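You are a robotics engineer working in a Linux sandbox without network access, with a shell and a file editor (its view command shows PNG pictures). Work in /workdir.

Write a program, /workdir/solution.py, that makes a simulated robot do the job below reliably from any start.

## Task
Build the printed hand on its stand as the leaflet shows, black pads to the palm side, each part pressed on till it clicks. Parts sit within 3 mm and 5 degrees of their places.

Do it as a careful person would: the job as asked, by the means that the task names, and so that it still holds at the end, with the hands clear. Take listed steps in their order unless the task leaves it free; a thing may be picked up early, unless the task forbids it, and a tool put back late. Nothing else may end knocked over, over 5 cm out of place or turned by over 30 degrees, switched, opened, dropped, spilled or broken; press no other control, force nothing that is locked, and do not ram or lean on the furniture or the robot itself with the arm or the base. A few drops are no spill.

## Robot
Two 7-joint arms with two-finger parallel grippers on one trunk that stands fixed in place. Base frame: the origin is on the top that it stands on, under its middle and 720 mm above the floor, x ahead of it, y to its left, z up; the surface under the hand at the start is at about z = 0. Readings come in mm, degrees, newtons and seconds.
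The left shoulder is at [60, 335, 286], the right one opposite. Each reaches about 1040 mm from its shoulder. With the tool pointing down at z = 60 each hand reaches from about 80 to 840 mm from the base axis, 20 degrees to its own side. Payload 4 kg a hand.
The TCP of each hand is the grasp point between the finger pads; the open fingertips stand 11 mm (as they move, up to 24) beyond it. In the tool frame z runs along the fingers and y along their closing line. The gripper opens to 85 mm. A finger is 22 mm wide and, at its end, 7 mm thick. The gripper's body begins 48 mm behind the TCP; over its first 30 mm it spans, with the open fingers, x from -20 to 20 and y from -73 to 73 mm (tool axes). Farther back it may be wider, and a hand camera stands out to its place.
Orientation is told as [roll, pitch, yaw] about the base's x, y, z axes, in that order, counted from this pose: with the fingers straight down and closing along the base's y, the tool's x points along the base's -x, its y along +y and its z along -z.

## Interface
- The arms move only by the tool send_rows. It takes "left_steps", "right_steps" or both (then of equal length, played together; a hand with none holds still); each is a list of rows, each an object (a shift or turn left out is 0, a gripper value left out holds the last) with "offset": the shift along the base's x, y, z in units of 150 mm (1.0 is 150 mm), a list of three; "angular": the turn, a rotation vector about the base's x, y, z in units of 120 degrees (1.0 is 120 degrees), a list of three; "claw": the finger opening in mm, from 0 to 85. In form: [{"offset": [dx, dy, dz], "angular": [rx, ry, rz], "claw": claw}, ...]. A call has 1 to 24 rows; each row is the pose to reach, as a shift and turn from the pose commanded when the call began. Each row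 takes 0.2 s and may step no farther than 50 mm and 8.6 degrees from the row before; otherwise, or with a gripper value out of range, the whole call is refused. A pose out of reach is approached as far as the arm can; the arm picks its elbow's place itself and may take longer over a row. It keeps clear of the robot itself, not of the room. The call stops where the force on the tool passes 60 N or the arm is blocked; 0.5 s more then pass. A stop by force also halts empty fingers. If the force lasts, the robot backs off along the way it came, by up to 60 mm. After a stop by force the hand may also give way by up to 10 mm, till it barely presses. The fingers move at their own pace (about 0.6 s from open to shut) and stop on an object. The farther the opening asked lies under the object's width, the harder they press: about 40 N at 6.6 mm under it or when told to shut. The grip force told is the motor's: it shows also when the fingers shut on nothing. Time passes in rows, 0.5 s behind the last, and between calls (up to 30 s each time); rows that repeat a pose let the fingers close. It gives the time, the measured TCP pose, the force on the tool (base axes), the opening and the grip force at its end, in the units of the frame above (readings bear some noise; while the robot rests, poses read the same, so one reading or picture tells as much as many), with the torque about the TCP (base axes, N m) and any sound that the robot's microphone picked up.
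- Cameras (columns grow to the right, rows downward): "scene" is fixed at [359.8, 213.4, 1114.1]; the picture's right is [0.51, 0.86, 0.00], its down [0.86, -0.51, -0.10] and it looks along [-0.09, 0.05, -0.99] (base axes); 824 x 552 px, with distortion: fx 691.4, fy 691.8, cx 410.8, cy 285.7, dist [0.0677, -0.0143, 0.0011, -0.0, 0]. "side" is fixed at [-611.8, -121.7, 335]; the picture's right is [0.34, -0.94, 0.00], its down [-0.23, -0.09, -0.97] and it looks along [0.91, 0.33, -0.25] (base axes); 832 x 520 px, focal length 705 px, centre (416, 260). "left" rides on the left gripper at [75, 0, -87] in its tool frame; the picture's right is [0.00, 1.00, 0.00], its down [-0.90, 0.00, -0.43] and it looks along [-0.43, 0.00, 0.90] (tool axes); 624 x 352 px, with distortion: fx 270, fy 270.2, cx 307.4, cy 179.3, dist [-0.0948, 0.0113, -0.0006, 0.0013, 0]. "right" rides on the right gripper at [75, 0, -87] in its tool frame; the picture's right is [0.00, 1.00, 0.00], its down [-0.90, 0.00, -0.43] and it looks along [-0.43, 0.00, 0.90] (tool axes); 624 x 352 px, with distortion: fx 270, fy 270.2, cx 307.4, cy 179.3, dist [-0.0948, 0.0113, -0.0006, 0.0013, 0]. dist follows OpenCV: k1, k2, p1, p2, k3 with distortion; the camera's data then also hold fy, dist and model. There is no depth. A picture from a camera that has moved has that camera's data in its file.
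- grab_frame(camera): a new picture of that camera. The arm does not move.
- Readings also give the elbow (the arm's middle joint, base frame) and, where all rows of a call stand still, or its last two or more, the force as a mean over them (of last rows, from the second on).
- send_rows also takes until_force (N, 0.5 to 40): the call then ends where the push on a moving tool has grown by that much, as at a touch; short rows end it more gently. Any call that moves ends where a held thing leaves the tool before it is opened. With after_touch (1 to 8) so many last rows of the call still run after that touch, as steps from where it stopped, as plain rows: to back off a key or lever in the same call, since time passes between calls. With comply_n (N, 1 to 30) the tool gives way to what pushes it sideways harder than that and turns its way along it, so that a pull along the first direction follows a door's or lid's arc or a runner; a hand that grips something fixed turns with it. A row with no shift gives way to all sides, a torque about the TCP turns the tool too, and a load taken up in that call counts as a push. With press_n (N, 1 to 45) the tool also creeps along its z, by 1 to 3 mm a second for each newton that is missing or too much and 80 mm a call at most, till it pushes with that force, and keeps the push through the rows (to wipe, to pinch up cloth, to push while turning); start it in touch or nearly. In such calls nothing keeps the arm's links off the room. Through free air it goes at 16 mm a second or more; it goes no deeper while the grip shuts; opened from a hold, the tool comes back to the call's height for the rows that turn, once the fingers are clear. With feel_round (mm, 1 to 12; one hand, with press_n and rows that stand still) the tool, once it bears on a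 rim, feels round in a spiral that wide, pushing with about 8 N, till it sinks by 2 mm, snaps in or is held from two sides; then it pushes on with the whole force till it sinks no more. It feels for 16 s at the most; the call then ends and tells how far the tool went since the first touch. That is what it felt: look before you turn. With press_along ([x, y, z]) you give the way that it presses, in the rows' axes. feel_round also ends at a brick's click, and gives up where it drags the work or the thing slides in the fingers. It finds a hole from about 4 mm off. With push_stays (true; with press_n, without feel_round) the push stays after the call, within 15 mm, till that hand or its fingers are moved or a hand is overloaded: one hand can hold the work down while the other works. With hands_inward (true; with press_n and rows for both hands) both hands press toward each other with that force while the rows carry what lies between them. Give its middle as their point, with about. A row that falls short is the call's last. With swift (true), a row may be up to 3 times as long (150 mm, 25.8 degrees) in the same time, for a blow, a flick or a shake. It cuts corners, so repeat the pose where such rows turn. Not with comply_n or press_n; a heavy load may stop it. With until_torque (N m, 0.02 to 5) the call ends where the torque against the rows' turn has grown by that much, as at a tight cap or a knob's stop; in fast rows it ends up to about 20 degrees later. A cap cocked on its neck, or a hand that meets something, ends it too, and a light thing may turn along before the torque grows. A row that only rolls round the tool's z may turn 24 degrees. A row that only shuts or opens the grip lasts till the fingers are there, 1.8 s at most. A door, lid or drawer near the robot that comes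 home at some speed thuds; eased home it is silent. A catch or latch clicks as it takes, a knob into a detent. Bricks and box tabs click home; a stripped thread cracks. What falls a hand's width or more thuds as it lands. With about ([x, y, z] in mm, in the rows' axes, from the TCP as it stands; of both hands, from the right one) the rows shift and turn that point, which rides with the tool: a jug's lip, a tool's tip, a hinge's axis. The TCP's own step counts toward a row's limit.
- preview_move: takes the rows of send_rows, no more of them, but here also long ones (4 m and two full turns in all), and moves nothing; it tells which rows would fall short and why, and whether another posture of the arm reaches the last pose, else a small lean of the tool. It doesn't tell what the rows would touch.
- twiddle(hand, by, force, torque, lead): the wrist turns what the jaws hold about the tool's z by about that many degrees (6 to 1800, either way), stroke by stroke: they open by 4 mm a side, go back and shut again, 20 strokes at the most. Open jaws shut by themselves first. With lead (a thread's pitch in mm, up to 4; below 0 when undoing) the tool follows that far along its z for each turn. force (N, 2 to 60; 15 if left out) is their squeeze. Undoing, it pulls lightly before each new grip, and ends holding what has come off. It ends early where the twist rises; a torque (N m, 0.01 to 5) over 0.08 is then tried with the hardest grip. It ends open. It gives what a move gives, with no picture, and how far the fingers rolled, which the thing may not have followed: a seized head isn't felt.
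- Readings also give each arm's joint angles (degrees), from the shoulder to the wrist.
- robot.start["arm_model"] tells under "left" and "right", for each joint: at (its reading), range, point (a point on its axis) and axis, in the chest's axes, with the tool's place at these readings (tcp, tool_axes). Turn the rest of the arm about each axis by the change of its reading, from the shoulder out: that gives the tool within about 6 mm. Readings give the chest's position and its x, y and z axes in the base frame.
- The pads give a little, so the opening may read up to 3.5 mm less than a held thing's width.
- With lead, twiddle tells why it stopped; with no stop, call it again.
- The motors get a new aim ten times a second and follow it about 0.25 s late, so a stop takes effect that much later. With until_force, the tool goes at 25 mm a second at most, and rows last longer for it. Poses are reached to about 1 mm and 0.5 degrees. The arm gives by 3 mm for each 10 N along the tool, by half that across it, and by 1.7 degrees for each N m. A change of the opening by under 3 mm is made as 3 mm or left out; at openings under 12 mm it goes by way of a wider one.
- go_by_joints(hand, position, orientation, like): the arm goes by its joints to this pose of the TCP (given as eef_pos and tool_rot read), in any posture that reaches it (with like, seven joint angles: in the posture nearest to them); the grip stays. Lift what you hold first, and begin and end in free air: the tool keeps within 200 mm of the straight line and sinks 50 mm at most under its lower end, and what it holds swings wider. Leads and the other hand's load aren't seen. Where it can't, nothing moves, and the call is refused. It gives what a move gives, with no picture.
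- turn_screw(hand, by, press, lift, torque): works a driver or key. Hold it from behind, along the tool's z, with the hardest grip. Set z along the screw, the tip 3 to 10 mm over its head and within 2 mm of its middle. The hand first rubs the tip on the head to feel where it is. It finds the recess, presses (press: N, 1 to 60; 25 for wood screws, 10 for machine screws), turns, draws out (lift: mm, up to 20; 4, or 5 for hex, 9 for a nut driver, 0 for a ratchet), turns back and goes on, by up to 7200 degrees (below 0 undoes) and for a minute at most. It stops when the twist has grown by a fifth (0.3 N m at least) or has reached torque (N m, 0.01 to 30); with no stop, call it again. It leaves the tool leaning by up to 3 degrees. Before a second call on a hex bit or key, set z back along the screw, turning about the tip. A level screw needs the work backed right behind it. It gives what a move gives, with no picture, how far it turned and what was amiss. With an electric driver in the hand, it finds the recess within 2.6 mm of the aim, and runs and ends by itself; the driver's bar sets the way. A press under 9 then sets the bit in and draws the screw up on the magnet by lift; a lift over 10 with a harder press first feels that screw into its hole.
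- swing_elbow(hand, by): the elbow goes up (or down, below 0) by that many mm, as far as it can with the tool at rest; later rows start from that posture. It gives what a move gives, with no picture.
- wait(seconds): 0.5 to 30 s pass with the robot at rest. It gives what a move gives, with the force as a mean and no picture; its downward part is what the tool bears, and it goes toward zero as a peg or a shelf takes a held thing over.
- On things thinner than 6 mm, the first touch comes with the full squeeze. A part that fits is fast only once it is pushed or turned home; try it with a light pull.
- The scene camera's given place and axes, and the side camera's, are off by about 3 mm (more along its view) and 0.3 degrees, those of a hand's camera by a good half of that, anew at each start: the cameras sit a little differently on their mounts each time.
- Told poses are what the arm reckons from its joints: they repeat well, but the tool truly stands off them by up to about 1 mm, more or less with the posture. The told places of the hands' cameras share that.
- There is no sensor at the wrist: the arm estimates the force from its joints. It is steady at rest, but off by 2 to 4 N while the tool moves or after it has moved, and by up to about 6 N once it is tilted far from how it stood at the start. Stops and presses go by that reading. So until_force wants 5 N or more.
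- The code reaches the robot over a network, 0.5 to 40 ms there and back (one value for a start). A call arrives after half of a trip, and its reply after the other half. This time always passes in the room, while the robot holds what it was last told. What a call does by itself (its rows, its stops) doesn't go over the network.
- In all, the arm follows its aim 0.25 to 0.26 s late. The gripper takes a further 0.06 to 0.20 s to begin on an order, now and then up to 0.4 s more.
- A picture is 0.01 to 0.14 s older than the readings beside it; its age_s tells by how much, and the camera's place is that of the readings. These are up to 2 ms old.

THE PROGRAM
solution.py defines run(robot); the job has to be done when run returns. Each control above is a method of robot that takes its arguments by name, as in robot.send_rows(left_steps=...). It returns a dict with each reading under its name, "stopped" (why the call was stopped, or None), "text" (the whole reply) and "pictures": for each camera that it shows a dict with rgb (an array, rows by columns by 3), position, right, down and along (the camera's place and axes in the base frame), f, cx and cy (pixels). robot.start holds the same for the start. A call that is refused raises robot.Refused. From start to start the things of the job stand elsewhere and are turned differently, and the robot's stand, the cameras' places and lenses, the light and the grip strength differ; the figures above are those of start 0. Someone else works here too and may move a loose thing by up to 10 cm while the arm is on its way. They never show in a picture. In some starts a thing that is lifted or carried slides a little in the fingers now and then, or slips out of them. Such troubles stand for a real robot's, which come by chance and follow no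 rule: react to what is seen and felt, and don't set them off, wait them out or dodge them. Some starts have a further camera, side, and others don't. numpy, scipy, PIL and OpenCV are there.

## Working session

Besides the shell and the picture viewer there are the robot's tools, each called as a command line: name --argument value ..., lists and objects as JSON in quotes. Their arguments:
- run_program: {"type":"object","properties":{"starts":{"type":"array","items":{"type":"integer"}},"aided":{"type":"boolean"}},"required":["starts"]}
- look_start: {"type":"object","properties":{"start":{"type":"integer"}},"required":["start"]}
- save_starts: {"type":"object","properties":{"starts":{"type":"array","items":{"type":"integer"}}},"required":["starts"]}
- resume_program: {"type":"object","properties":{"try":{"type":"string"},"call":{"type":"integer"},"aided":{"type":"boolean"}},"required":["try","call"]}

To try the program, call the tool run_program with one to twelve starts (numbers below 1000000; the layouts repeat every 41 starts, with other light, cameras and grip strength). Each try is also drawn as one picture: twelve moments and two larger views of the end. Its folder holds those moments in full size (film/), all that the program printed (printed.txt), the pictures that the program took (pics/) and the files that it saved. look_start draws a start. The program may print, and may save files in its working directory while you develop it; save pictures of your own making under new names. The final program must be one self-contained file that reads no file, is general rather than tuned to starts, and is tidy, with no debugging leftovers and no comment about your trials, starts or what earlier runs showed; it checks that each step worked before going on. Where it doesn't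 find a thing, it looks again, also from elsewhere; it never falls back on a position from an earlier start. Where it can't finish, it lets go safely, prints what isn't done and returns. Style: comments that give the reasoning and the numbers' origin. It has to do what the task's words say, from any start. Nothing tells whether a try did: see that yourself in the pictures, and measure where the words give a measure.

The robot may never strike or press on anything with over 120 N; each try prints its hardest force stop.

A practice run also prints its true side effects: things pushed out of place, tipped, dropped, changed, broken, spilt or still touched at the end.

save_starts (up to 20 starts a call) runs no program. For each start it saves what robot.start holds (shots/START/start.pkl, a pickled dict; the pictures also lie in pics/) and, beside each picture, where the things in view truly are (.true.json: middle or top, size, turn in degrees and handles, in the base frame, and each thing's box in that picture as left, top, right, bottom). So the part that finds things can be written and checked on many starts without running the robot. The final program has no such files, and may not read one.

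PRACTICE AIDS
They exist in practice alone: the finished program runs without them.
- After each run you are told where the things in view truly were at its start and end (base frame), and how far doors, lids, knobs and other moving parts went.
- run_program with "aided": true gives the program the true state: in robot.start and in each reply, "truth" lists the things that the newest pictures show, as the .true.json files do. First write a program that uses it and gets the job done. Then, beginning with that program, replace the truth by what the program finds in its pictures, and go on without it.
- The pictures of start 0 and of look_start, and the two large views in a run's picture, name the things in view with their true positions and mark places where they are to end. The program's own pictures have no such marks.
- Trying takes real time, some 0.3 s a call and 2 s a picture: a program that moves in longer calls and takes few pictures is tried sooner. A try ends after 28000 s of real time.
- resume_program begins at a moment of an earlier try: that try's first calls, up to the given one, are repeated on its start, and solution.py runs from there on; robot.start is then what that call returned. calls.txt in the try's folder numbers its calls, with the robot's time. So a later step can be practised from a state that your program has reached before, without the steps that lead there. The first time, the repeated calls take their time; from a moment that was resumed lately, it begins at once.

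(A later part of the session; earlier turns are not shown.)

```bash
cd /workdir && ls && wc -l src/* dev/*.py
```

```text
dev
pics
runs
shots
solution.py
src
start0
v
   199 src/a_model.py
   131 src/a_parts.py
   194 src/b_arm.py
   313 src/c_sight.py
   176 src/d_bench.py
   262 src/e_plan.py
   285 src/f_job.py
    89 dev/base.py
     7 dev/build.py
    19 dev/cam.py
    14 dev/dry.py
     8 dev/ed.py
    63 dev/fake.py
    74 dev/hook.py
    31 dev/lay.py
    15 dev/montage.py
    21 dev/smoke.py
    26 dev/sol.py
     9 dev/t1.py
     8 dev/t10.py
    25 dev/t11.py
     9 dev/t12.py
    23 dev/t13.py
    14 dev/t14.py
    21 dev/t15.py
    12 dev/t2.py
    14 dev/t3.py
    11 dev/t4.py
    28 dev/t5.py
    29 dev/t6.py
    26 dev/t7.py
    20 dev/t8.py
    40 dev/t9.py
    29 dev/why.py
  2245 total
```

```bash
cd /workdir && cat src/a_model.py src/a_parts.py
```

```text
"""Builds the printed hand on its stand, in the leaflet's order.

The fixed camera finds the stand, the leaflet and most parts. The hand cameras
are calibrated on the stand and then tell the parts apart and find their pads.
Each part is gripped across its pad, measured in the fingers and pressed on
till it clicks. A part that can't be gripped that way where it is (too near the
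robot, hemmed in, fallen over) is first stood on a free spot of the table.

Lengths are in mm, angles in degrees, forces in N; poses are 4 x 4 matrices.
"""
import copy
import itertools
from collections import namedtuple
from operator import attrgetter

import cv2
import numpy as np
from scipy.ndimage import map_coordinates
from scipy.sparse.csgraph import dijkstra
from scipy.spatial.transform import Rotation


class Setback(Exception):
    """A step didn't work; it is worth looking afresh and trying again."""


# ---------------------------------------------------------------------- poses

def shift(x=0.0, y=0.0, z=0.0):
    pose = np.eye(4)
    pose[:3, 3] = x, y, z
    return pose


def spin(vector):
    pose = np.eye(4)
    pose[:3, :3] = cv2.Rodrigues(np.radians(np.asarray(vector, float)))[0]
    return pose


def spin_of(pose):
    return Rotation.from_matrix(pose[..., :3, :3]).as_rotvec(degrees=True)


def flat(x=0.0, y=0.0, yaw=0.0):
    return shift(x, y) @ spin([0, 0, yaw])


def yaw_of(pose):
    return np.degrees(np.arctan2(pose[..., 1, 0], pose[..., 0, 0]))


def wrap(angle):
    return (angle + 180) % 360 - 180


def moved(pose, points):
    """Points (n, 3) carried by one pose or by a stack of poses."""
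    return np.asarray(points) @ np.swapaxes(pose[..., :3, :3], -1, -2) + pose[..., None, :3, 3]


def between(start, goal, share):
    pose = spin(share * spin_of(goal @ inverse(start))) @ start
    pose[:3, 3] = start[:3, 3] + share * (goal[:3, 3] - start[:3, 3])
    return pose


def camera_pose(picture):
    pose = np.eye(4)
    pose[:3] = np.transpose([picture[key] for key in ("right", "down", "along", "position")])
    return pose


def length(vectors):
    return np.linalg.norm(vectors, axis=-1)


def unit(vectors):
    return vectors / np.maximum(length(vectors), 1e-9)[..., None]


inverse = np.linalg.inv
BY_COST = attrgetter("cost")
DOWN = np.diag([-1.0, 1.0, -1.0, 1.0])      # the tool at roll = pitch = yaw = 0


# ------------------------------------------------------------------ obstacles

Solid = namedtuple("Solid", "pose half skin")     # a box, grown all round by its skin


def box(pose, low, high, skin=0.0):
    low, high = np.array(low, float), np.array(high, float)
    return Solid(pose @ shift(*(low + high) / 2), (high - low) / 2, skin)


def rod(start, end, radius):
    along = np.array(end, float) - start
    pose = shift(*start)
    pose[:3, :3] = Rotation.align_vectors([unit(along)], [[0, 0, 1]])[0].as_matrix()
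    return box(pose, (0, 0, 0), (0, 0, length(along)), radius)


def corners(xs, ys, zs):
    return np.array(list(itertools.product(xs, ys, zs)), float)


def distance(points, solids):
    """How far each point is from the nearest solid; below zero inside one."""
    points = np.asarray(points, np.float32)
    columns = np.ascontiguousarray(points.reshape(-1, 3).T)
    nearest = np.full(columns.shape[1], 1e4, np.float32)
    for pose, half, skin in solids:
        pose = pose.astype(np.float32)
        out = np.abs(pose[:3, :3].T @ (columns - pose[:3, 3:])) - half.astype(np.float32)[:, None]
        gap = np.sqrt((np.maximum(out, 0) ** 2).sum(0)) + np.minimum(out.max(0), 0)
        nearest = np.minimum(nearest, gap - np.float32(skin))
    return nearest.reshape(points.shape[:-1])


def screened(points, eye, solids):
    """Which of the points have a solid between them and the eye."""
    if not solids:
        return np.zeros(len(points), bool)
    backs = inverse(np.array([solid.pose for solid in solids]))
    half = np.array([solid.half + solid.skin for solid in solids])[:, None]
    start = moved(backs, [eye])
    way = moved(backs, points) - start + 1e-9
    near, far = (-half - start) / way, (half - start) / way
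    enter, leave = np.minimum(near, far).max(2), np.maximum(near, far).min(2)
    return ((enter < leave) & (enter < 1) & (enter > 0)).any(0)


def trunk_solids(skin):
    """The mast between the arms: foot, cross plate, leaning tube and head (measured)."""
    base = np.eye(4)
    return [rod((0, 0, 0), (0, 0, 45), 50 + skin),
            box(base, (-115, -28, 85), (74, 28, 110), skin),
            box(base, (-115, -36, 85), (-45, 36, 122), skin),
            rod((0, 0, 110), (-170, 0, 760), 20 + skin),
            box(base, (-205, -55, 760), (-125, 55, 850), skin)]


# The stand is screwed to the bench, so the furniture is told in its frame: x to
# the thumb's side, y away from the PALM SIDE label. All measured in pictures.
TABLE_LOW, TABLE_HIGH = np.array([-650, -330]), np.array([650, 470])
SEAT_HEIGHT = 26.0                  # top of the stand's black block
# The leaflet's sloping board, told from the middle of the ground that it stands on.
BOARD = shift(0, -19, 135) @ spin([60, 0, 0])
BOARD_HALF = np.array([210, 151, 0])


def wall_solids(stand):
    """Pegboard wall, the spools hanging on it and the side wall, with 35 mm to spare."""
    return [box(stand, (-2000, 478, -100), (2000, 900, 2000), 35),
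            box(stand, (-700, 390, 490), (560, 900, 900), 20),
            box(stand, (1010, -2000, -100), (1500, 2000, 2000), 35)]


def stand_solids(stand, skin):
    return [box(stand, (-65, -45, 0), (65, 45, 8), skin),
            box(stand, (-30, -18, 0), (30, 18, SEAT_HEIGHT), skin),
            box(stand, (-11, -7, 0), (11, 7, 41), skin)]


def leaflet_solids(leaflet, skin):
    """The board, and three steps that fill the room of its prop."""
    return ([box(leaflet @ BOARD, -BOARD_HALF - (0, 0, 5), BOARD_HALF, skin)]
            + [box(leaflet, (-210, y, 0), (210, 97, z), skin)
               for y, z in ((-70, 40), (-30, 110), (20, 195))])


def finger_reach(opening):
    """The fingers swing on 57 mm links, so their tips draw back as they open."""
    return min(24.0, np.sqrt(57.2 ** 2 - (opening / 2 - 4.9) ** 2) - 32)


def finger_solids(tool, opening):
    """The fingers and their links, as they stand in their own camera's way."""
    y, tip = opening / 2, finger_reach(opening)
    solids = []
    for side in (tool, tool @ spin([0, 0, 180])):
        solids += [box(side, (-12, y - 1, tip - 50), (12, y + 14, tip + 1)),
                   box(side @ shift(0, y, tip - 36) @ spin([30, 0, 0]), (-20, -3, -60), (20, 30, 0)),
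                   box(side, (-20, 10, -70), (20, 60, tip - 50))]
    return solids


def gripper_balls(opening):
    """Balls (x, y, z, radius) in the tool frame that fill out the hand, as measured."""
    y, tip = opening / 2, finger_reach(opening)
    finger = [(x, y + 3.5, tip - 3.5, 3.8) for x in (-7.5, 0, 7.5)]
    finger += [(x, y + 6.5, tip - z, 6.5) for x in (-4.5, 4.5) for z in (12, 22, 32)]
    finger += [(x, y + 8, tip - 45, 8) for x in (-11, 11)]
    finger += [(0, y + 20, tip - 51, 14), (0, 42 + y / 2, tip - 68, 15), (0, 60, tip - 90, 16),
               (0, 8 + y / 2, -48, 19), (0, 20, -72, 22), (63, 28, -152, 23)]
    middle = [(0, 0, -z, 40) for z in range(112, 290, 32)]
    middle += [(82, 0, -97, 23), (55, 0, -110, 13), (63, 0, -152, 23), (-43, 0, -100, 23)]
    return np.array(finger + [(x, -y, z, r) for x, y, z, r in finger] + middle, float)
# ---------------------------------------------------------------------- parts
# A part's frame lies in the mouth of its socket: z up, x to the thumb's side,
# the black pad towards -y. Sizes were measured in close pictures.

PEG = 10.0          # height of the small pegs
HALF = 9.5          # half the width of a link or fingertip
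PAD_MIDDLE = 13.0   # the grip's middle, beyond the TCP: 11 mm short of the fingers' ends

# A convex piece of a thing's picture. Its rim is brighter inside (sign 1) or darker (-1), and
# doesn't show within the pieces in `hidden`. A flat one only shows from the side it is `facing`.
Piece = namedtuple("Piece", "corners sign hidden facing", defaults=((), None))
Grip = namedtuple("Grip", "tool lean skew direct")  # `tool` is told in the part's frame


def rounded(half_x, half_y, radius, z):
    """A level rectangle with rounded corners."""
    return np.vstack([corners(np.array([-1, 1]) * (half_x - radius * (1 - np.cos(angle))),
                              np.array([-1, 1]) * (half_y - radius * (1 - np.sin(angle))), [z])
                      for angle in np.linspace(0, np.pi / 2, 5)])


def grip_at(x, z, yaw, lean):
    return shift(x, 0, z) @ spin([0, 0, yaw]) @ spin([0, lean, 0]) @ DOWN @ shift(z=-PAD_MIDDLE)


# The plate's sides can shine like its top, so its near edges are left out.
LABEL = Piece(corners((-20, 20), [-17.5], (11, 22)), 1, facing=(0, -1, 0))
STAND = [Piece(corners((-65, 65), (-45, 45), [6]), 1, [Piece(corners((-63, 63), (-43, 43), [0]), 1)]),
         Piece(np.vstack([rounded(28, 17, 9, 6), rounded(28, 17, 9, SEAT_HEIGHT)]), -1, [LABEL])]


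class Part:
    """A link or a fingertip."""
    width = 2 * HALF    # between the fingers
    socket = PEG        # how far it sinks onto its peg
    hover = 65          # carried this far over its seat, it clears the tallest link

    def __init__(self, name, colour, step, seat, height, pegged):
        self.name, self.colour, self.step = name, colour, step
        self.seat = seat                # where it belongs, in the stand's frame
        self.height, self.pegged = height, pegged
        self.top = height - PEG if pegged else height
        self.middle = np.array([0, 0, self.top / 2 + 3 * pegged])
        self.pieces = self.outline()
        self.grips = self.ways_to_grip()

    def outline(self):
        """Its coloured body and peg, then the pad and the two steel pins that have no colour."""
        circle = 3.2 * np.exp(1j * np.radians(range(0, 360, 45)))
        marks = [Piece(corners((-6, 6), (-9.3, -10.3), (5, self.top - (3 if self.pegged else 6))),
                       -1, facing=(0, -1, 0.15))]
        marks += [Piece(np.c_[np.full(8, side * HALF), circle.real, 5 + circle.imag], -1,
                        facing=(side, 0, 0)) for side in (1, -1)]
        foot = rounded(HALF, HALF, 5.5, 0)
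        if not self.pegged:
            dome = [rounded(*np.cos(a) * np.array([9.1, 9.1, 5.5]), self.top - 10 * (1 - np.sin(a)))
                    for a in np.radians([0, 25, 50, 75])]
            return [Piece(np.vstack([foot] + dome), 1, marks)] + marks
        body = Piece(np.vstack([foot, rounded(9, 9, 5.5, self.top - 1.3),
                                rounded(7.7, 7.7, 4.5, self.top)]), 1)
        key = np.array([(-5.2, 3.7), (5.2, 3.7), (3.2, -3.7), (-3.2, -3.7)])
        peg = Piece(np.vstack([np.c_[key * size, np.full(4, self.top + z)]
                               for size, z in ((1, 0), (1, PEG - 2.5), (0.68, PEG))]), 1)
        return [body._replace(hidden=[peg] + marks), peg._replace(hidden=[body])] + marks

    def ways_to_grip(self):
        """Only an upright grip across the pad is direct: it fits between the built fingers."""
        z = max(14, (self.top - 9) * self.pegged)       # the fingers end above its foot
        return [Grip(grip_at(0, z, yaw, lean), lean, min(yaw % 90, -yaw % 90), lean == 0 and yaw % 180 == 0)
                for yaw in range(0, 360, 15) for lean in (0, 15, -15, 30, -30, 45, -45, 58, -58)]

    def solids(self, pose, skin):
        solids = [box(pose, (-4.5, -4.5, 3), (4.5, 4.5, self.top - 4), 5 + skin)]
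        return solids + [box(pose, (-5.2, -3.7, self.top), (5.2, 3.7, self.height), skin)] * self.pegged

    def balls(self):
        return np.array([(0, 0, z, 11) for z in np.linspace(8, self.height - 10, 3)])


class Palm(Part):
    """The palm: a slab on a narrow wrist, with a ledge for the thumb."""
    TOP, LEDGE = 84.0, 40.0
    width, socket, hover = 26, 15, 42

    def __init__(self):
        super().__init__("palm", "white", 2, shift(z=SEAT_HEIGHT), self.TOP + PEG, True)

    def outline(self):
        """Its upward faces are brighter than what is round them; its upper pad is black."""
        body = Piece(corners((-47, 48), (-14, 14), (self.LEDGE - 1, self.TOP)), 1)
        return [Piece(corners((-47, 47), (-13, 13), [self.TOP]), 1),
                Piece(corners((47, 75), (-13, 13), [self.LEDGE]), 1, [body]),
                Piece(corners((-38, 38), [-13.5], (60, 77)), -1, facing=(0, -1, -0.2))]

    def ways_to_grip(self):
        """Pressing on wants a grip over the socket; the others only serve to fetch it."""
        ways = [(0, 0), (0, 15), (0, -15), (25, 0), (-25, 0)]
        ways += [(33 * side, lean * side) for side in (1, -1) for lean in (20, 40, 60)]
        return [Grip(grip_at(x, self.TOP - 13, yaw, lean if yaw == 0 else -lean), lean, 0, x == 0)
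                for x, lean in ways for yaw in (0, 180)]

    def solids(self, pose, skin):
        return [box(pose, (-47, -13, 0), (47, 13, self.TOP), skin),
                box(pose, (47, -13, 20), (75, 13, self.LEDGE), skin),
                box(pose, (-41, -4, self.TOP), (41, 4, self.height), skin),
                box(pose, (58, -4, self.LEDGE), (69, 4, self.LEDGE + PEG), skin)]

    def balls(self):
        return np.array([(x, 0, z, 18) for z, xs in ((14, (-14, 14)), (42, (-32, 0, 32)),
                                                     (36, [60]), (72, (-34, 0, 34))) for x in xs])


def parts_of_the_hand():
    """All parts by the leaflet's steps (its step 1 is the stand), the lower ones of a step first."""
    parts = [Palm()]
    ledge = SEAT_HEIGHT + Palm.LEDGE
    parts.append(Part("thumb link", "red", 3, shift(63.7, 0, ledge), 44, True))
    parts.append(Part("thumb tip", "red", 4, shift(63.7, 0, ledge + parts[-1].top), 29, False))
    # Per finger: its peg along the palm; the heights of long link, short link and tip.
    for colour, x, heights in (("orange", 36, (48, 35, 25)), ("blue", 12, (52, 38, 26)),
                               ("green", -12, (49, 36, 25)), ("yellow", -36, (41, 31, 23))):
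        z = SEAT_HEIGHT + Palm.TOP
        names = f"long {colour} link", f"short {colour} link", f"{colour} fingertip"
        for step, name, height in zip((5, 6, 7), names, heights):
            parts.append(Part(name, colour, step, shift(x, 0, z), height, step < 7))
            z += parts[-1].top
    return sorted(parts, key=lambda part: (part.step, part.seat[2, 3] + part.height))


PARTS = parts_of_the_hand()
PALM = PARTS[0]
```

```bash
cd /workdir && cat src/b_arm.py src/c_sight.py
```

```text
# ----------------------------------------------------------------------- arms

ROW_MM, ROW_DEGREES = 45.0, 8.2     # a little under what one row may step
JOINT_SPARE = np.array([8, 8, 8, 2.5, 8, 4, 8])     # the elbow's stop limits the near reach


class Arm:
    """One arm: its kinematics, and the calls that move it."""

    def __init__(self, robot, side):
        self.robot, self.side = robot, side
        model = robot.start["arm_model"][side]
        chest = shift(*robot.start["chest position"])
        chest[:3, :3] = np.transpose(robot.start["chest axes"])
        self.zero, self.limits = np.array(model["at"]), np.array(model["range"])
        self.points = moved(chest, model["point"])
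        self.axes = unit(np.array(model["axis"]) @ chest[:3, :3].T)
        tool = shift(*model["tcp"])
        tool[:3, :3] = Rotation.from_matrix(np.transpose(model["tool_axes"])).as_matrix()
        self.tool = chest @ tool
        self.base = self.points[0] * (1, 1, 0)
        self.mount = np.eye(4)      # how the hand camera truly sits on its told place
        self.stand = None           # the stand where this arm's own readings put it
        self.held, self.hold = None, None       # the part in the fingers; its pose in the tool
        self.sounds = []
        self.read(robot.start)
        self.aim = self.pose        # the pose last commanded, which rows count from
        self.camera = inverse(self.pose) @ camera_pose(robot.start["pictures"][side])

    def read(self, reply):
        self.pose = shift(*reply[self.side + "_eef_pos"])
        turned = Rotation.from_euler("xyz", reply[self.side + "_tool_rot"], degrees=True)
        self.pose[:3, :3] = turned.as_matrix() @ DOWN[:3, :3]
        self.joints = np.array(reply[self.side + "_joint angles"], float)
        self.opening = reply[self.side + "_grip_width"]
        if reply.get("heard"):
            self.sounds.append(str(reply["heard"]))

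    # Kinematics, each for a stack of postures or poses at once.

    def forward(self, joints):
        """Tool poses, and a point on each joint's axis and its direction."""
        frames = np.tile(np.eye(4), (len(joints), 1, 1))
        points, axes = [], []
        for angle, point, axis in zip(np.radians(joints - self.zero).T, self.points, self.axes):
            points.append(frames[:, :3, :3] @ point + frames[:, :3, 3])
            axes.append(frames[:, :3, :3] @ axis)
            step = np.tile(np.eye(4), (len(joints), 1, 1))
            step[:, :3, :3] = Rotation.from_rotvec(angle[:, None] * axis).as_matrix()
            step[:, :3, 3] = point - step[:, :3, :3] @ point
            frames = frames @ step
        return frames @ self.tool, np.stack(points, 1), np.stack(axes, 1)

    def follow(self, joints, goals, rounds=2):
        """The postures that rows lead to: the robot moves its joints as little as it can."""
        for turn in range(rounds + 1):
            tools, points, axes = self.forward(joints)
            # 300 mm count as much as one radian.
            miss = np.c_[(goals - tools)[:, :3, 3] / 300,
                         np.radians(spin_of(goals[:, :3, :3] @ tools[:, :3, :3].transpose(0, 2, 1)))]
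            if turn == rounds:
                break
            slopes = np.concatenate([np.cross(axes, tools[:, None, :3, 3] - points) / 300, axes], 2)
            normal = slopes.transpose(0, 2, 1) @ slopes + 1e-4 * np.eye(6)
            change = np.degrees(slopes @ np.linalg.solve(normal, miss[..., None]))[..., 0]
            joints = joints + change / np.maximum(1, np.abs(change).max(1, keepdims=True) / 20)
        inside = np.minimum(joints - self.limits[:, 0], self.limits[:, 1] - joints) > JOINT_SPARE
        # Under 18 degrees at the elbow the arm is all but stretched out.
        return joints, inside.all(1) & (length(miss) < 0.01) & (joints[:, 3] > 18)

    def polar(self, poses):
        """Poses as bearing, radius and height about the arm's base, wrist twist and lean (two)."""
        out = poses[:, :3, 3] - self.base
        bearing = np.degrees(np.arctan2(out[:, 1], out[:, 0]))
        axes = Rotation.from_euler("z", -bearing[:, None], degrees=True).as_matrix() @ poses[:, :3, :3]
        lean = (unit(np.cross([0, 0, -1], axes[:, :, 2]))
                * np.arccos(np.clip(-axes[:, 2, 2], -1, 1))[:, None])
        twist = yaw_of(Rotation.from_rotvec(-lean).as_matrix() @ axes)
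        return np.c_[bearing, length(out[:, :2]), out[:, 2], twist, np.degrees(lean[:, :2])]

    def unpolar(self, polar):
        about = Rotation.from_euler("z", polar[:, :1], degrees=True)
        lean = Rotation.from_rotvec(np.c_[polar[:, 4:], 0 * polar[:, 0]], degrees=True)
        twist = Rotation.from_euler("z", polar[:, 3:4] + 180, degrees=True)
        poses = np.tile(np.eye(4), (len(polar), 1, 1))
        poses[:, :3, :3] = (about * lean * twist).as_matrix() @ DOWN[:3, :3]
        poses[:, :3, 3] = self.base + about.apply(polar[:, [1, 1, 2]] * (1, 0, 1))
        return poses

    def posture(self, goals):
        """Elbow-up postures for these poses, and which of the poses are in reach."""
        polar = self.polar(goals)
        hand = self.axes[0, 2]      # the two arms count their joints as mirror images
        joints = np.tile([0.0, 25, 0, 95, 0, 60, 0], (len(goals), 1))
        joints[:, 0], joints[:, 6] = hand * polar[:, 0], hand * polar[:, 3]
        first = self.polar(self.forward(joints)[0])
        first[:, [0, 3]] = polar[:, [0, 3]]
        for share in np.linspace(0, 1, 7):
            joints, good = self.follow(joints, self.unpolar(first + share * (polar - first)),
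                                       4 if share == 1 else 1)
        return joints, good & (np.abs(polar[:, [0, 3]]) < 167).all(1)

    def link_balls(self, joints):
        """Balls along the upper arm (clear of its own shoulder) and the forearm."""
        points = self.forward(joints)[1]
        shoulder, elbow, wrist = points[:, 1], points[:, 3], points[:, 5]
        middles = [shoulder + k * (elbow - shoulder) for k in (0.45, 0.6, 0.8, 1)]
        middles += [elbow + k * (wrist - elbow) for k in (0.25, 0.5, 0.75, 1)]
        return np.stack(middles, 1), np.array([50, 50, 58, 74, 56, 46, 46, 56])

    def solids(self, skin, joints=None):
        """The moving links as obstacles, for the other arm or for a line of sight."""
        tools, points, _ = self.forward((self.joints if joints is None else joints)[None])
        tool, (shoulder, elbow, wrist) = tools[0], points[0, [1, 3, 5]]
        return [rod(shoulder, elbow, 64 + skin), rod(elbow, wrist, 58 + skin),
                rod(wrist, moved(tool, [(0, 0, -110)])[0], 42 + skin),
                box(tool, (-20, -73, -100), (20, 73, 24), skin),
                box(tool, (-58, -48, -172), (100, 48, -80), skin)]

    def pillar(self, skin):
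        """The fixed column, its connector box behind, and the shoulder on top."""
        return [rod(self.base, self.base + (0, 0, 250), 47 + skin),
                box(shift(*self.base), (-68, -35, 0), (0, 35, 108), skin),
                rod(self.base + (0, 0, 265), self.base + (0, 0, 286), 68 + skin)]

    # Moving.

    def line(self, goal, start=None, step=ROW_MM):
        start = self.aim if start is None else start
        rows = max(length((goal - start)[:3, 3]) / step,
                   length(spin_of(goal @ inverse(start))) / ROW_DEGREES, 1)
        return [between(start, goal, k) for k in np.linspace(0, 1, int(np.ceil(rows)) + 1)[1:]]

    def send(self, poses, opening=None, **options):
        """Runs through the poses, one a row. Tells why it ended early, if it did."""
        for first in range(0, len(poses), 24):
            rows = [{"offset": ((pose - self.aim)[:3, 3] / 150).tolist(),
                     "angular": (spin_of(pose @ inverse(self.aim)) / 120).tolist()}
                    for pose in poses[first:first + 24]]
            if opening is not None:
                rows[0]["claw"] = float(opening)
            reply = self.robot.send_rows(**{self.side + "_steps": rows}, **options)
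            self.read(reply)
            ended = reply["stopped"] or next((key for key in reply if "out of reach" in key), None)
            last = poses[first:first + 24][-1]
            if ended or "press_n" in options:
                self.aim = self.pose
                return ended
            # Each move ends some 0.4 mm off by chance. Leaning a little towards the readings
            # averages that out, and with it what was lost of the aim at the last stop.
            if last is not self.aim:
                self.aim = between(last, self.pose, 0.3)
        return None

    def move(self, poses, opening=None):
        ended = self.send(poses, opening)
        if ended:
            raise Setback(ended)

    def touch(self, goal, force):
        """Goes slowly towards the goal; tells whether it met something on the way."""
        ended = self.send(self.line(goal, step=5), until_force=force)
        if ended and "as much as was asked" not in ended:
            raise Setback(ended)
        return bool(ended)

    def press(self, force, seconds, **options):
        """Pushes straight down, whichever way the tool leans."""
        return self.send([self.aim] * round(seconds * 5), press_n=force, press_along=[0, 0, -1],
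                         **options)

    def fingers(self, opening):
        self.send([self.aim], opening)

    def clicked(self):
        return any("snap" in sound or "click" in sound for sound in self.sounds)

    def swing(self, pose, joints):
        """Goes by the joints, in halves where the robot would find the arc too wide or deep."""
        postures = np.linspace(self.joints, joints, 9)
        tools = self.forward(postures)[0]
        places = tools[:, :3, 3]
        if (length(places - np.linspace(places[0], places[-1], 9)).max() > 160
                or places[:, 2].min() < places[[0, -1], 2].min() - 35):
            self.swing(tools[4], postures[4])
            return self.swing(pose, joints)
        turned = Rotation.from_matrix((pose @ DOWN)[:3, :3]).as_euler("xyz", degrees=True)
        reply = self.robot.go_by_joints(hand=self.side, position=pose[:3, 3].tolist(),
                                        orientation=turned.tolist(), like=joints.tolist())
        self.read(reply)
        self.aim = self.pose
        if reply["stopped"]:
            raise Setback(reply["stopped"])
        self.aim = between(pose, self.pose, 0.3)
# ---------------------------------------------------------------------- sight

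# Each colour's hue once the bench is balanced to grey, and how far off it may be seen.
HUES = {"red": (3, 14), "orange": (22, 13), "yellow": (44, 15), "green": (116, 32),
        "blue": (221, 28)}


class View:
    """A picture, its camera, and the moving things (blinds) that stood in its way."""

    def __init__(self, picture, blinds=(), arm=None):
        self.blinds, self.arm = list(blinds), arm
        self.told = camera_pose(picture)
        self.focal = np.array([picture["f"], picture.get("fy", picture["f"])], float)
        self.centre = np.array([picture["cx"], picture["cy"]], float)
        self.dist = np.array(picture.get("dist", np.zeros(5)), float)
        rgb = np.asarray(picture["rgb"], np.float32)
        some = rgb[::4, ::4].reshape(-1, 3) + 1
        some = some[some.mean(1) >= np.percentile(some.mean(1), 35)]
        # Most of any picture is grey bench or white robot, which tells the colour cast.
        self.rgb = cv2.GaussianBlur(rgb / np.median(some / some.mean(1)[:, None], 0), (0, 0), 0.7)
        self.size = np.array(rgb.shape[1::-1])
        self.channels = {}

    @property
    def pose(self):
        return self.told @ self.arm.mount if self.arm else self.told

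    @property
    def exact(self):
        """Whether it is from a hand camera that has been calibrated."""
        return self.arm is not None and self.arm.stand is not None

    def channel(self, colour):
        """How much of that colour each pixel has. It mixes linearly, so blur moves no edge."""
        if colour not in self.channels:
            if colour in HUES:
                hue, saturation, value = cv2.split(cv2.cvtColor(self.rgb, cv2.COLOR_RGB2HSV))
                near = np.clip((HUES[colour][1] - np.abs(wrap(hue - HUES[colour][0]))) / 6, 0, 1)
                self.channels[colour] = saturation * value * near
            else:
                self.channels[colour] = self.rgb.mean(2)
        return self.channels[colour]

    def pixels(self, points, pose=None):
        """Where points in the base frame show, for the camera as it stood or at `pose`."""
        seen = moved(inverse(self.pose if pose is None else pose), points)
        x, y = np.moveaxis(seen[..., :2] / np.maximum(seen[..., 2:], 1), -1, 0)
        k1, k2, p1, p2, k3 = self.dist
        r = np.minimum(x * x + y * y, 2.6)      # the lens model only holds inside the picture
        gain = 1 + r * (k1 + r * (k2 + r * k3)) + np.clip(2 * (p1 * y + p2 * x), -0.1, 0.1)
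        return np.stack([x * gain + p2 * r, y * gain + p1 * r], -1) * self.focal + self.centre

    def on_level(self, pixel, z):
        """The point at that height that shows at the pixel."""
        plain = ((np.array(pixel, float) - self.centre) / self.focal)[None, None]
        way = self.pose[:3, :3] @ np.r_[cv2.undistortPoints(plain, np.eye(3), self.dist).ravel(), 1]
        return self.pose[:3, 3] + way * (z - self.pose[2, 3]) / min(way[2], -1e-3)

    def scale(self, point):
        """Pixels to the mm at that point."""
        return self.focal[0] / max((point - self.pose[:3, 3]) @ self.pose[:3, 2], 1)

    def frames(self, pixels, border=3):
        return ((pixels > border) & (pixels < self.size - 1 - border)).all(-1)

    def shows(self, points, solids=()):
        return (self.frames(self.pixels(points))
                & ~screened(points, self.pose[:3, 3], self.blinds + list(solids)))


def sample(image, pixels):
    return map_coordinates(image, np.moveaxis(pixels[..., ::-1], -1, 0), order=1, mode="nearest")


def hull(pixels):
    """The indices of a convex outline, closed, and the outward normals of its sides."""
    loop = cv2.convexHull(pixels.astype(np.float32), returnPoints=False).ravel()
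    loop = np.r_[loop, loop[0]]
    return loop, unit(np.diff(pixels[loop], axis=0))[:, ::-1] * (1, -1)


def faces(piece, pose, eye):
    towards = moved(inverse(pose), [eye])[0] - piece.corners.mean(0)
    return piece.facing is None or towards @ piece.facing > 0


def rim(view, camera, pieces, pose):
    """Points along a thing's outlines in a view, the outward normals there, and the signs."""
    points, normals, signs = [np.zeros((0, 3))], [np.zeros((0, 2))], [np.zeros(0)]
    for piece in pieces:
        if not faces(piece, pose, camera[:3, 3]):
            continue
        pixels = view.pixels(moved(pose, piece.corners), camera)
        loop, outward = hull(pixels)
        run = np.r_[0, np.cumsum(length(np.diff(pixels[loop], axis=0)))]
        at = np.arange(1, run[-1], max(2, run[-1] / 160))
        along = np.transpose([np.interp(at, run, axis) for axis in piece.corners[loop].T])
        spots = view.pixels(moved(pose, along), camera)
        keep = np.ones(len(at), bool)
        for other in piece.hidden:
            if faces(other, pose, camera[:3, 3]):
                cover = view.pixels(moved(pose, other.corners), camera)
                edge, out = hull(cover)
                keep &= ((spots[:, None] - cover[edge[1:]]) * out).sum(2).max(1) > 2
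        points.append(along[keep])
        normals.append(outward[np.searchsorted(run, at[keep]) - 1])
        signs.append(np.full(keep.sum(), piece.sign))
    return np.vstack(points), np.vstack(normals), np.concatenate(signs)


def edges(image, pixels, normals, signs, reach):
    """How far along each normal the picture has its edge, and whether it has one at all."""
    steps = np.arange(-np.ceil(reach) - 1.5, np.ceil(reach) + 1.6, 0.5)
    profile = sample(image, pixels[:, None] + steps[:, None] * normals[:, None])
    drop = profile[:, :-4] + profile[:, 1:-3] - profile[:, 3:-1] - profile[:, 4:]
    drop = drop * signs[:, None] / 3
    before, here, after = drop[:, :-2], drop[:, 1:-1], drop[:, 2:]
    steps = steps[3:-3]
    peaks = here * (here >= before) * (here > after) * np.exp(-(steps / reach) ** 2)
    best = np.arange(len(pixels)), peaks.argmax(1)
    bend = np.minimum(before[best] - 2 * here[best] + after[best], -1e-6)
    offsets = steps[best[1]] + np.clip(0.25 * (before[best] - after[best]) / bend, -0.25, 0.25)
    return offsets, peaks[best] > 1.6       # grey levels a pixel; the grain gives under one


def nudge(change):
    return shift(*change[:3]) @ spin(change[3:6])


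Fit = namedtuple("Fit", "pose mount found missed")      # the last two count outline points


def fit(views, colour, pieces, pose, spread, reaches, solids=(), mount_spread=(0,) * 6):
    """Moves a thing's outlines onto the edges in the views.

    The spreads tell how far the thing (along and about its own axes) and the camera on its
    mount may well be off; each round looks for edges within the next of `reaches` pixels.
    """
    spread = np.r_[spread, mount_spread].astype(float)
    change, steps = np.zeros(12), np.eye(12)[spread > 0] * 0.01

    def placed(change):
        return pose @ nudge((change * spread)[:6]), nudge((change * spread)[6:])

    for reach in reaches:
        matches, looked = [], 0
        thing, mount = placed(change)
        for view in views:
            points, normals, signs = rim(view, view.pose @ mount, pieces, thing)
            pixels = view.pixels(moved(thing, points), view.pose @ mount)
            offsets, found = edges(view.channel(colour), pixels, normals, signs, reach)
            shown = view.shows(moved(thing, points), solids)
            looked, keep = looked + shown.sum(), shown & found
            matches.append((view, points[keep], normals[keep],
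                            (pixels + offsets[:, None] * normals)[keep]))

        def gaps(change):
            thing, mount = placed(change)
            return np.concatenate(
                [((view.pixels(moved(thing, points), view.pose @ mount) - edge) * normals).sum(1)
                 for view, points, normals, edge in matches])

        gap, step = gaps(change), np.zeros(len(steps))
        slopes = np.transpose([(gaps(change + little) - gap) * 100 for little in steps])
        for _ in range(4):
            # Wrong edges get little weight. Neighbouring points err together, so each one
            # counts as good to a whole pixel only.
            weighted = slopes.T / (1 + ((gap + slopes @ step) / (0.35 * reach)) ** 2)
            step = -np.linalg.solve(weighted @ slopes + np.eye(len(steps)),
                                    weighted @ gap + change[spread > 0])
        change[spread > 0] += step
    found = int((np.abs(gap + slopes @ step) < 1.2).sum())
    return Fit(*placed(change), found, int(looked) - found)


def likenesses(view, z, area, pattern, solids=()):
    """The places on the level z that look most like pattern(x, y), with their correlations.

    `area` holds the corners of the ground to search. The pattern's yaw is found modulo 180.
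    """
    grain, half = 2.5, 32
    low, high = area.min(0)[:2] - half * grain, area.max(0)[:2] + half * grain
    x, y = np.meshgrid(*(np.arange(a, b, grain) for a, b in zip(low, high)))
    ground = np.dstack([x, y, np.full_like(x, z)])
    image = np.log(sample(view.channel("white"), view.pixels(ground)) + 15)
    ground = ground[half:-half, half:-half]
    few = ground[::6, ::6]
    shown = view.shows(few.reshape(-1, 3), solids).reshape(few.shape[:2]).astype(np.uint8)
    shown = cv2.resize(shown, ground.shape[1::-1], interpolation=cv2.INTER_NEAREST)
    # A little grain keeps the bare bench's faint shading from counting as a likeness.
    image[::2] += 0.12
    patch = np.dstack(np.meshgrid(*[np.arange(-half, half + 1) * grain] * 2, [0]))
    yaws = np.arange(-180, 0, 6)
    scores = np.array([cv2.matchTemplate(
        image, cv2.GaussianBlur(pattern(*np.abs(moved(flat(yaw=-yaw), patch)).T[:2]).T
                                .astype(np.float32), (0, 0), 1), cv2.TM_CCOEFF_NORMED)
        for yaw in yaws])
    best = scores.max(0) * shown
    peaks = np.argwhere((best == cv2.dilate(best, np.ones((17, 17)))) & (best > 0.1))
    found = [(best[j, i], flat(*ground[j, i, :2], yaws[scores[:, j, i].argmax()])) for j, i in peaks]
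    return sorted(found, key=lambda each: -each[0])


def on_ground(pose, mm, degrees):
    """The spread of a thing that can only slide and turn on the bench."""
    up = np.round(np.abs(pose[2, :3]))
    return np.r_[mm * (1 - up), degrees * up]


def find_stand(view):
    """The stand is a black block on a pale plate, somewhere before the robot."""
    for _, pose in likenesses(view, 12, corners((60, 700), (-650, 650), [0]),
                              lambda x, y: 0.5 * (x < 65) * (y < 45) - 1.7 * (x < 30) * (y < 19))[:4]:
        best = fit([view], "white", STAND, pose, on_ground(pose, 6, 4), (5, 3, 2))
        if best.found > max(40, 1.5 * best.missed):
            return best.pose
    return None


def find_leaflet(views, stand, solids):
    """The leaflet is a white board behind the stand: brighter inside its rim than outside."""
    tries = stand @ np.array([flat(*place) for place in itertools.product(
        range(-220, 221, 11), range(160, 361, 9), range(-27, 28, 3))])
    border = np.array([side for k in np.linspace(-0.9, 0.9, 9)
                       for side in ((k, -1, 0), (k, 1, 0), (-1, k, 0), (1, k, 0))])
    scores = 0
    for view in views:
        inner, outer = (view.pixels(moved(tries @ BOARD, border * BOARD_HALF + mm * np.trunc(border)))
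                        for mm in (-7, 7))
        image = np.log(view.channel("white") + 15)
        step = np.clip(sample(image, inner) - sample(image, outer) - 0.08, -0.1, 0.2)
        scores = scores + (step * view.frames(inner) * view.frames(outer)).sum(1)
    pieces = [Piece(moved(BOARD, corners((-1, 1), (-1, 1), [0]) * BOARD_HALF), 1)]
    return fit(views, "white", pieces, tries[scores.argmax()], (15, 15, 0, 0, 0, 4), (8, 5, 4), solids)


# A patch of one colour: its middle, its area, and a cut-out round it (1 on it, 0 off it).
Blob = namedtuple("Blob", "view pixel area origin share")


def blobs(view, colour):
    amount = view.channel(colour)
    # The parts' saturation is 0.6 to 0.95; that of floor and walls stays under 0.4.
    mask = (amount > 20) & (amount > 0.42 * view.rgb.max(2))
    count, labels, stats, _ = cv2.connectedComponentsWithStats(mask.astype(np.uint8))
    # Measured against the colour close by, a shaded face counts as fully as a lit one.
    share = np.clip(amount / (0.7 * np.maximum(cv2.dilate(amount, np.ones((7, 7))), 30)), 0, 1)
    for label in range(1, count):
        left, top, width, height, area = stats[label]
        if area >= 25:
            x, y = max(left - 30, 0), max(top - 30, 0)
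            window = np.s_[y:top + height + 30, x:left + width + 30]
            own = (labels[window] == label).astype(np.uint8)
            sums = cv2.moments(cv2.convexHull(cv2.findNonZero(own)))
            middle = np.array([sums["m10"], sums["m01"]]) / max(sums["m00"], 1) + (x, y)
            yield Blob(view, middle, area, np.array([x, y]),
                       share[window] * cv2.dilate(own, np.ones((7, 7))))


def misfit(blob, pieces, pose):
    """In how many pixels a blob differs from how a part would look at that pose."""
    drawn = np.zeros(np.array(blob.share.shape) * 2, np.uint8)
    for piece in pieces:
        if faces(piece, pose, blob.view.pose[:3, 3]):
            pixels = (blob.view.pixels(moved(pose, piece.corners)) - blob.origin) * 2 + 0.5
            outline = cv2.convexHull(np.round(np.clip(pixels, -999, 999) * 16).astype(np.int32))
            cv2.fillConvexPoly(drawn, outline, 255 * (piece.sign > 0), shift=4)
    drawn = cv2.GaussianBlur(cv2.resize(drawn, blob.share.shape[::-1]), (0, 0), 1.4)
    return float(((np.minimum(drawn / np.float32(0.75 * 255), 1) - blob.share) ** 2).sum())


Guess = namedtuple("Guess", "cost part pose")


def guess_part(colour, parts, seen, lying):
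    """Which of the parts the blobs may show, and at which pose: the best guess first."""
    def cost(pieces, pose):
        return sum(misfit(blob, pieces, pose) for blob in seen)

    rough = []
    for part, quarter in itertools.product(parts, range(4 if lying else 1)):
        middle = np.mean([blob.view.on_level(blob.pixel, HALF if lying else part.middle[2])
                          for blob in seen], 0)
        poses = [shift(*middle) @ flat(yaw=90 * quarter + yaw) @ spin([90 * lying, 0, 0])
                 @ shift(*-part.middle) for yaw in range(0, 90, 15)]
        bare = [piece for piece in part.pieces if piece.sign > 0]
        rough.append(min((Guess(cost(bare, pose), part, pose) for pose in poses), key=BY_COST))
    guesses = []
    for (_, part, pose), quarter in itertools.product(sorted(rough, key=BY_COST)[:2 + lying], range(4)):
        pose = pose @ flat(yaw=90 * quarter)
        pose = fit([blob.view for blob in seen], colour, part.pieces, pose,
                   on_ground(pose, 3, 10), (5, 3, 2)).pose
        guesses.append(Guess(cost(part.pieces, pose), part, pose))
    return sorted(guesses, key=BY_COST)


def guess_palm(views, pose, solids):
    """The palm fitted either way round; the cost is the outline missed less the outline found."""
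    fits = [fit(views, "white", PALM.pieces, pose @ flat(yaw=yaw), on_ground(pose, 6, 5),
                (9, 5, 3, 2), solids) for yaw in (0, 180)]
    return sorted((Guess(2 * (each.missed - each.found), PALM, each.pose) for each in fits), key=BY_COST)


def find_palm(view, area, solids):
    """The palm's top is a bright bar with darker ground on all sides."""
    for _, pose in likenesses(view, Palm.TOP, area, solids=solids, pattern=lambda x, y:
                              (x < 47) * (y < 13) - 0.45 * (x < 58) * (y < 24))[:5]:
        best = fit([view], "white", PALM.pieces[:1], pose, on_ground(pose, 4, 4), (4, 3, 2), solids)
        # Its rim is 240 mm long and is tried every other pixel, in 160 places at the most.
        if best.found > 0.72 * min(160, 120 * view.scale(pose[:3, 3] + (0, 0, Palm.TOP))):
            return best.pose
    return None
```

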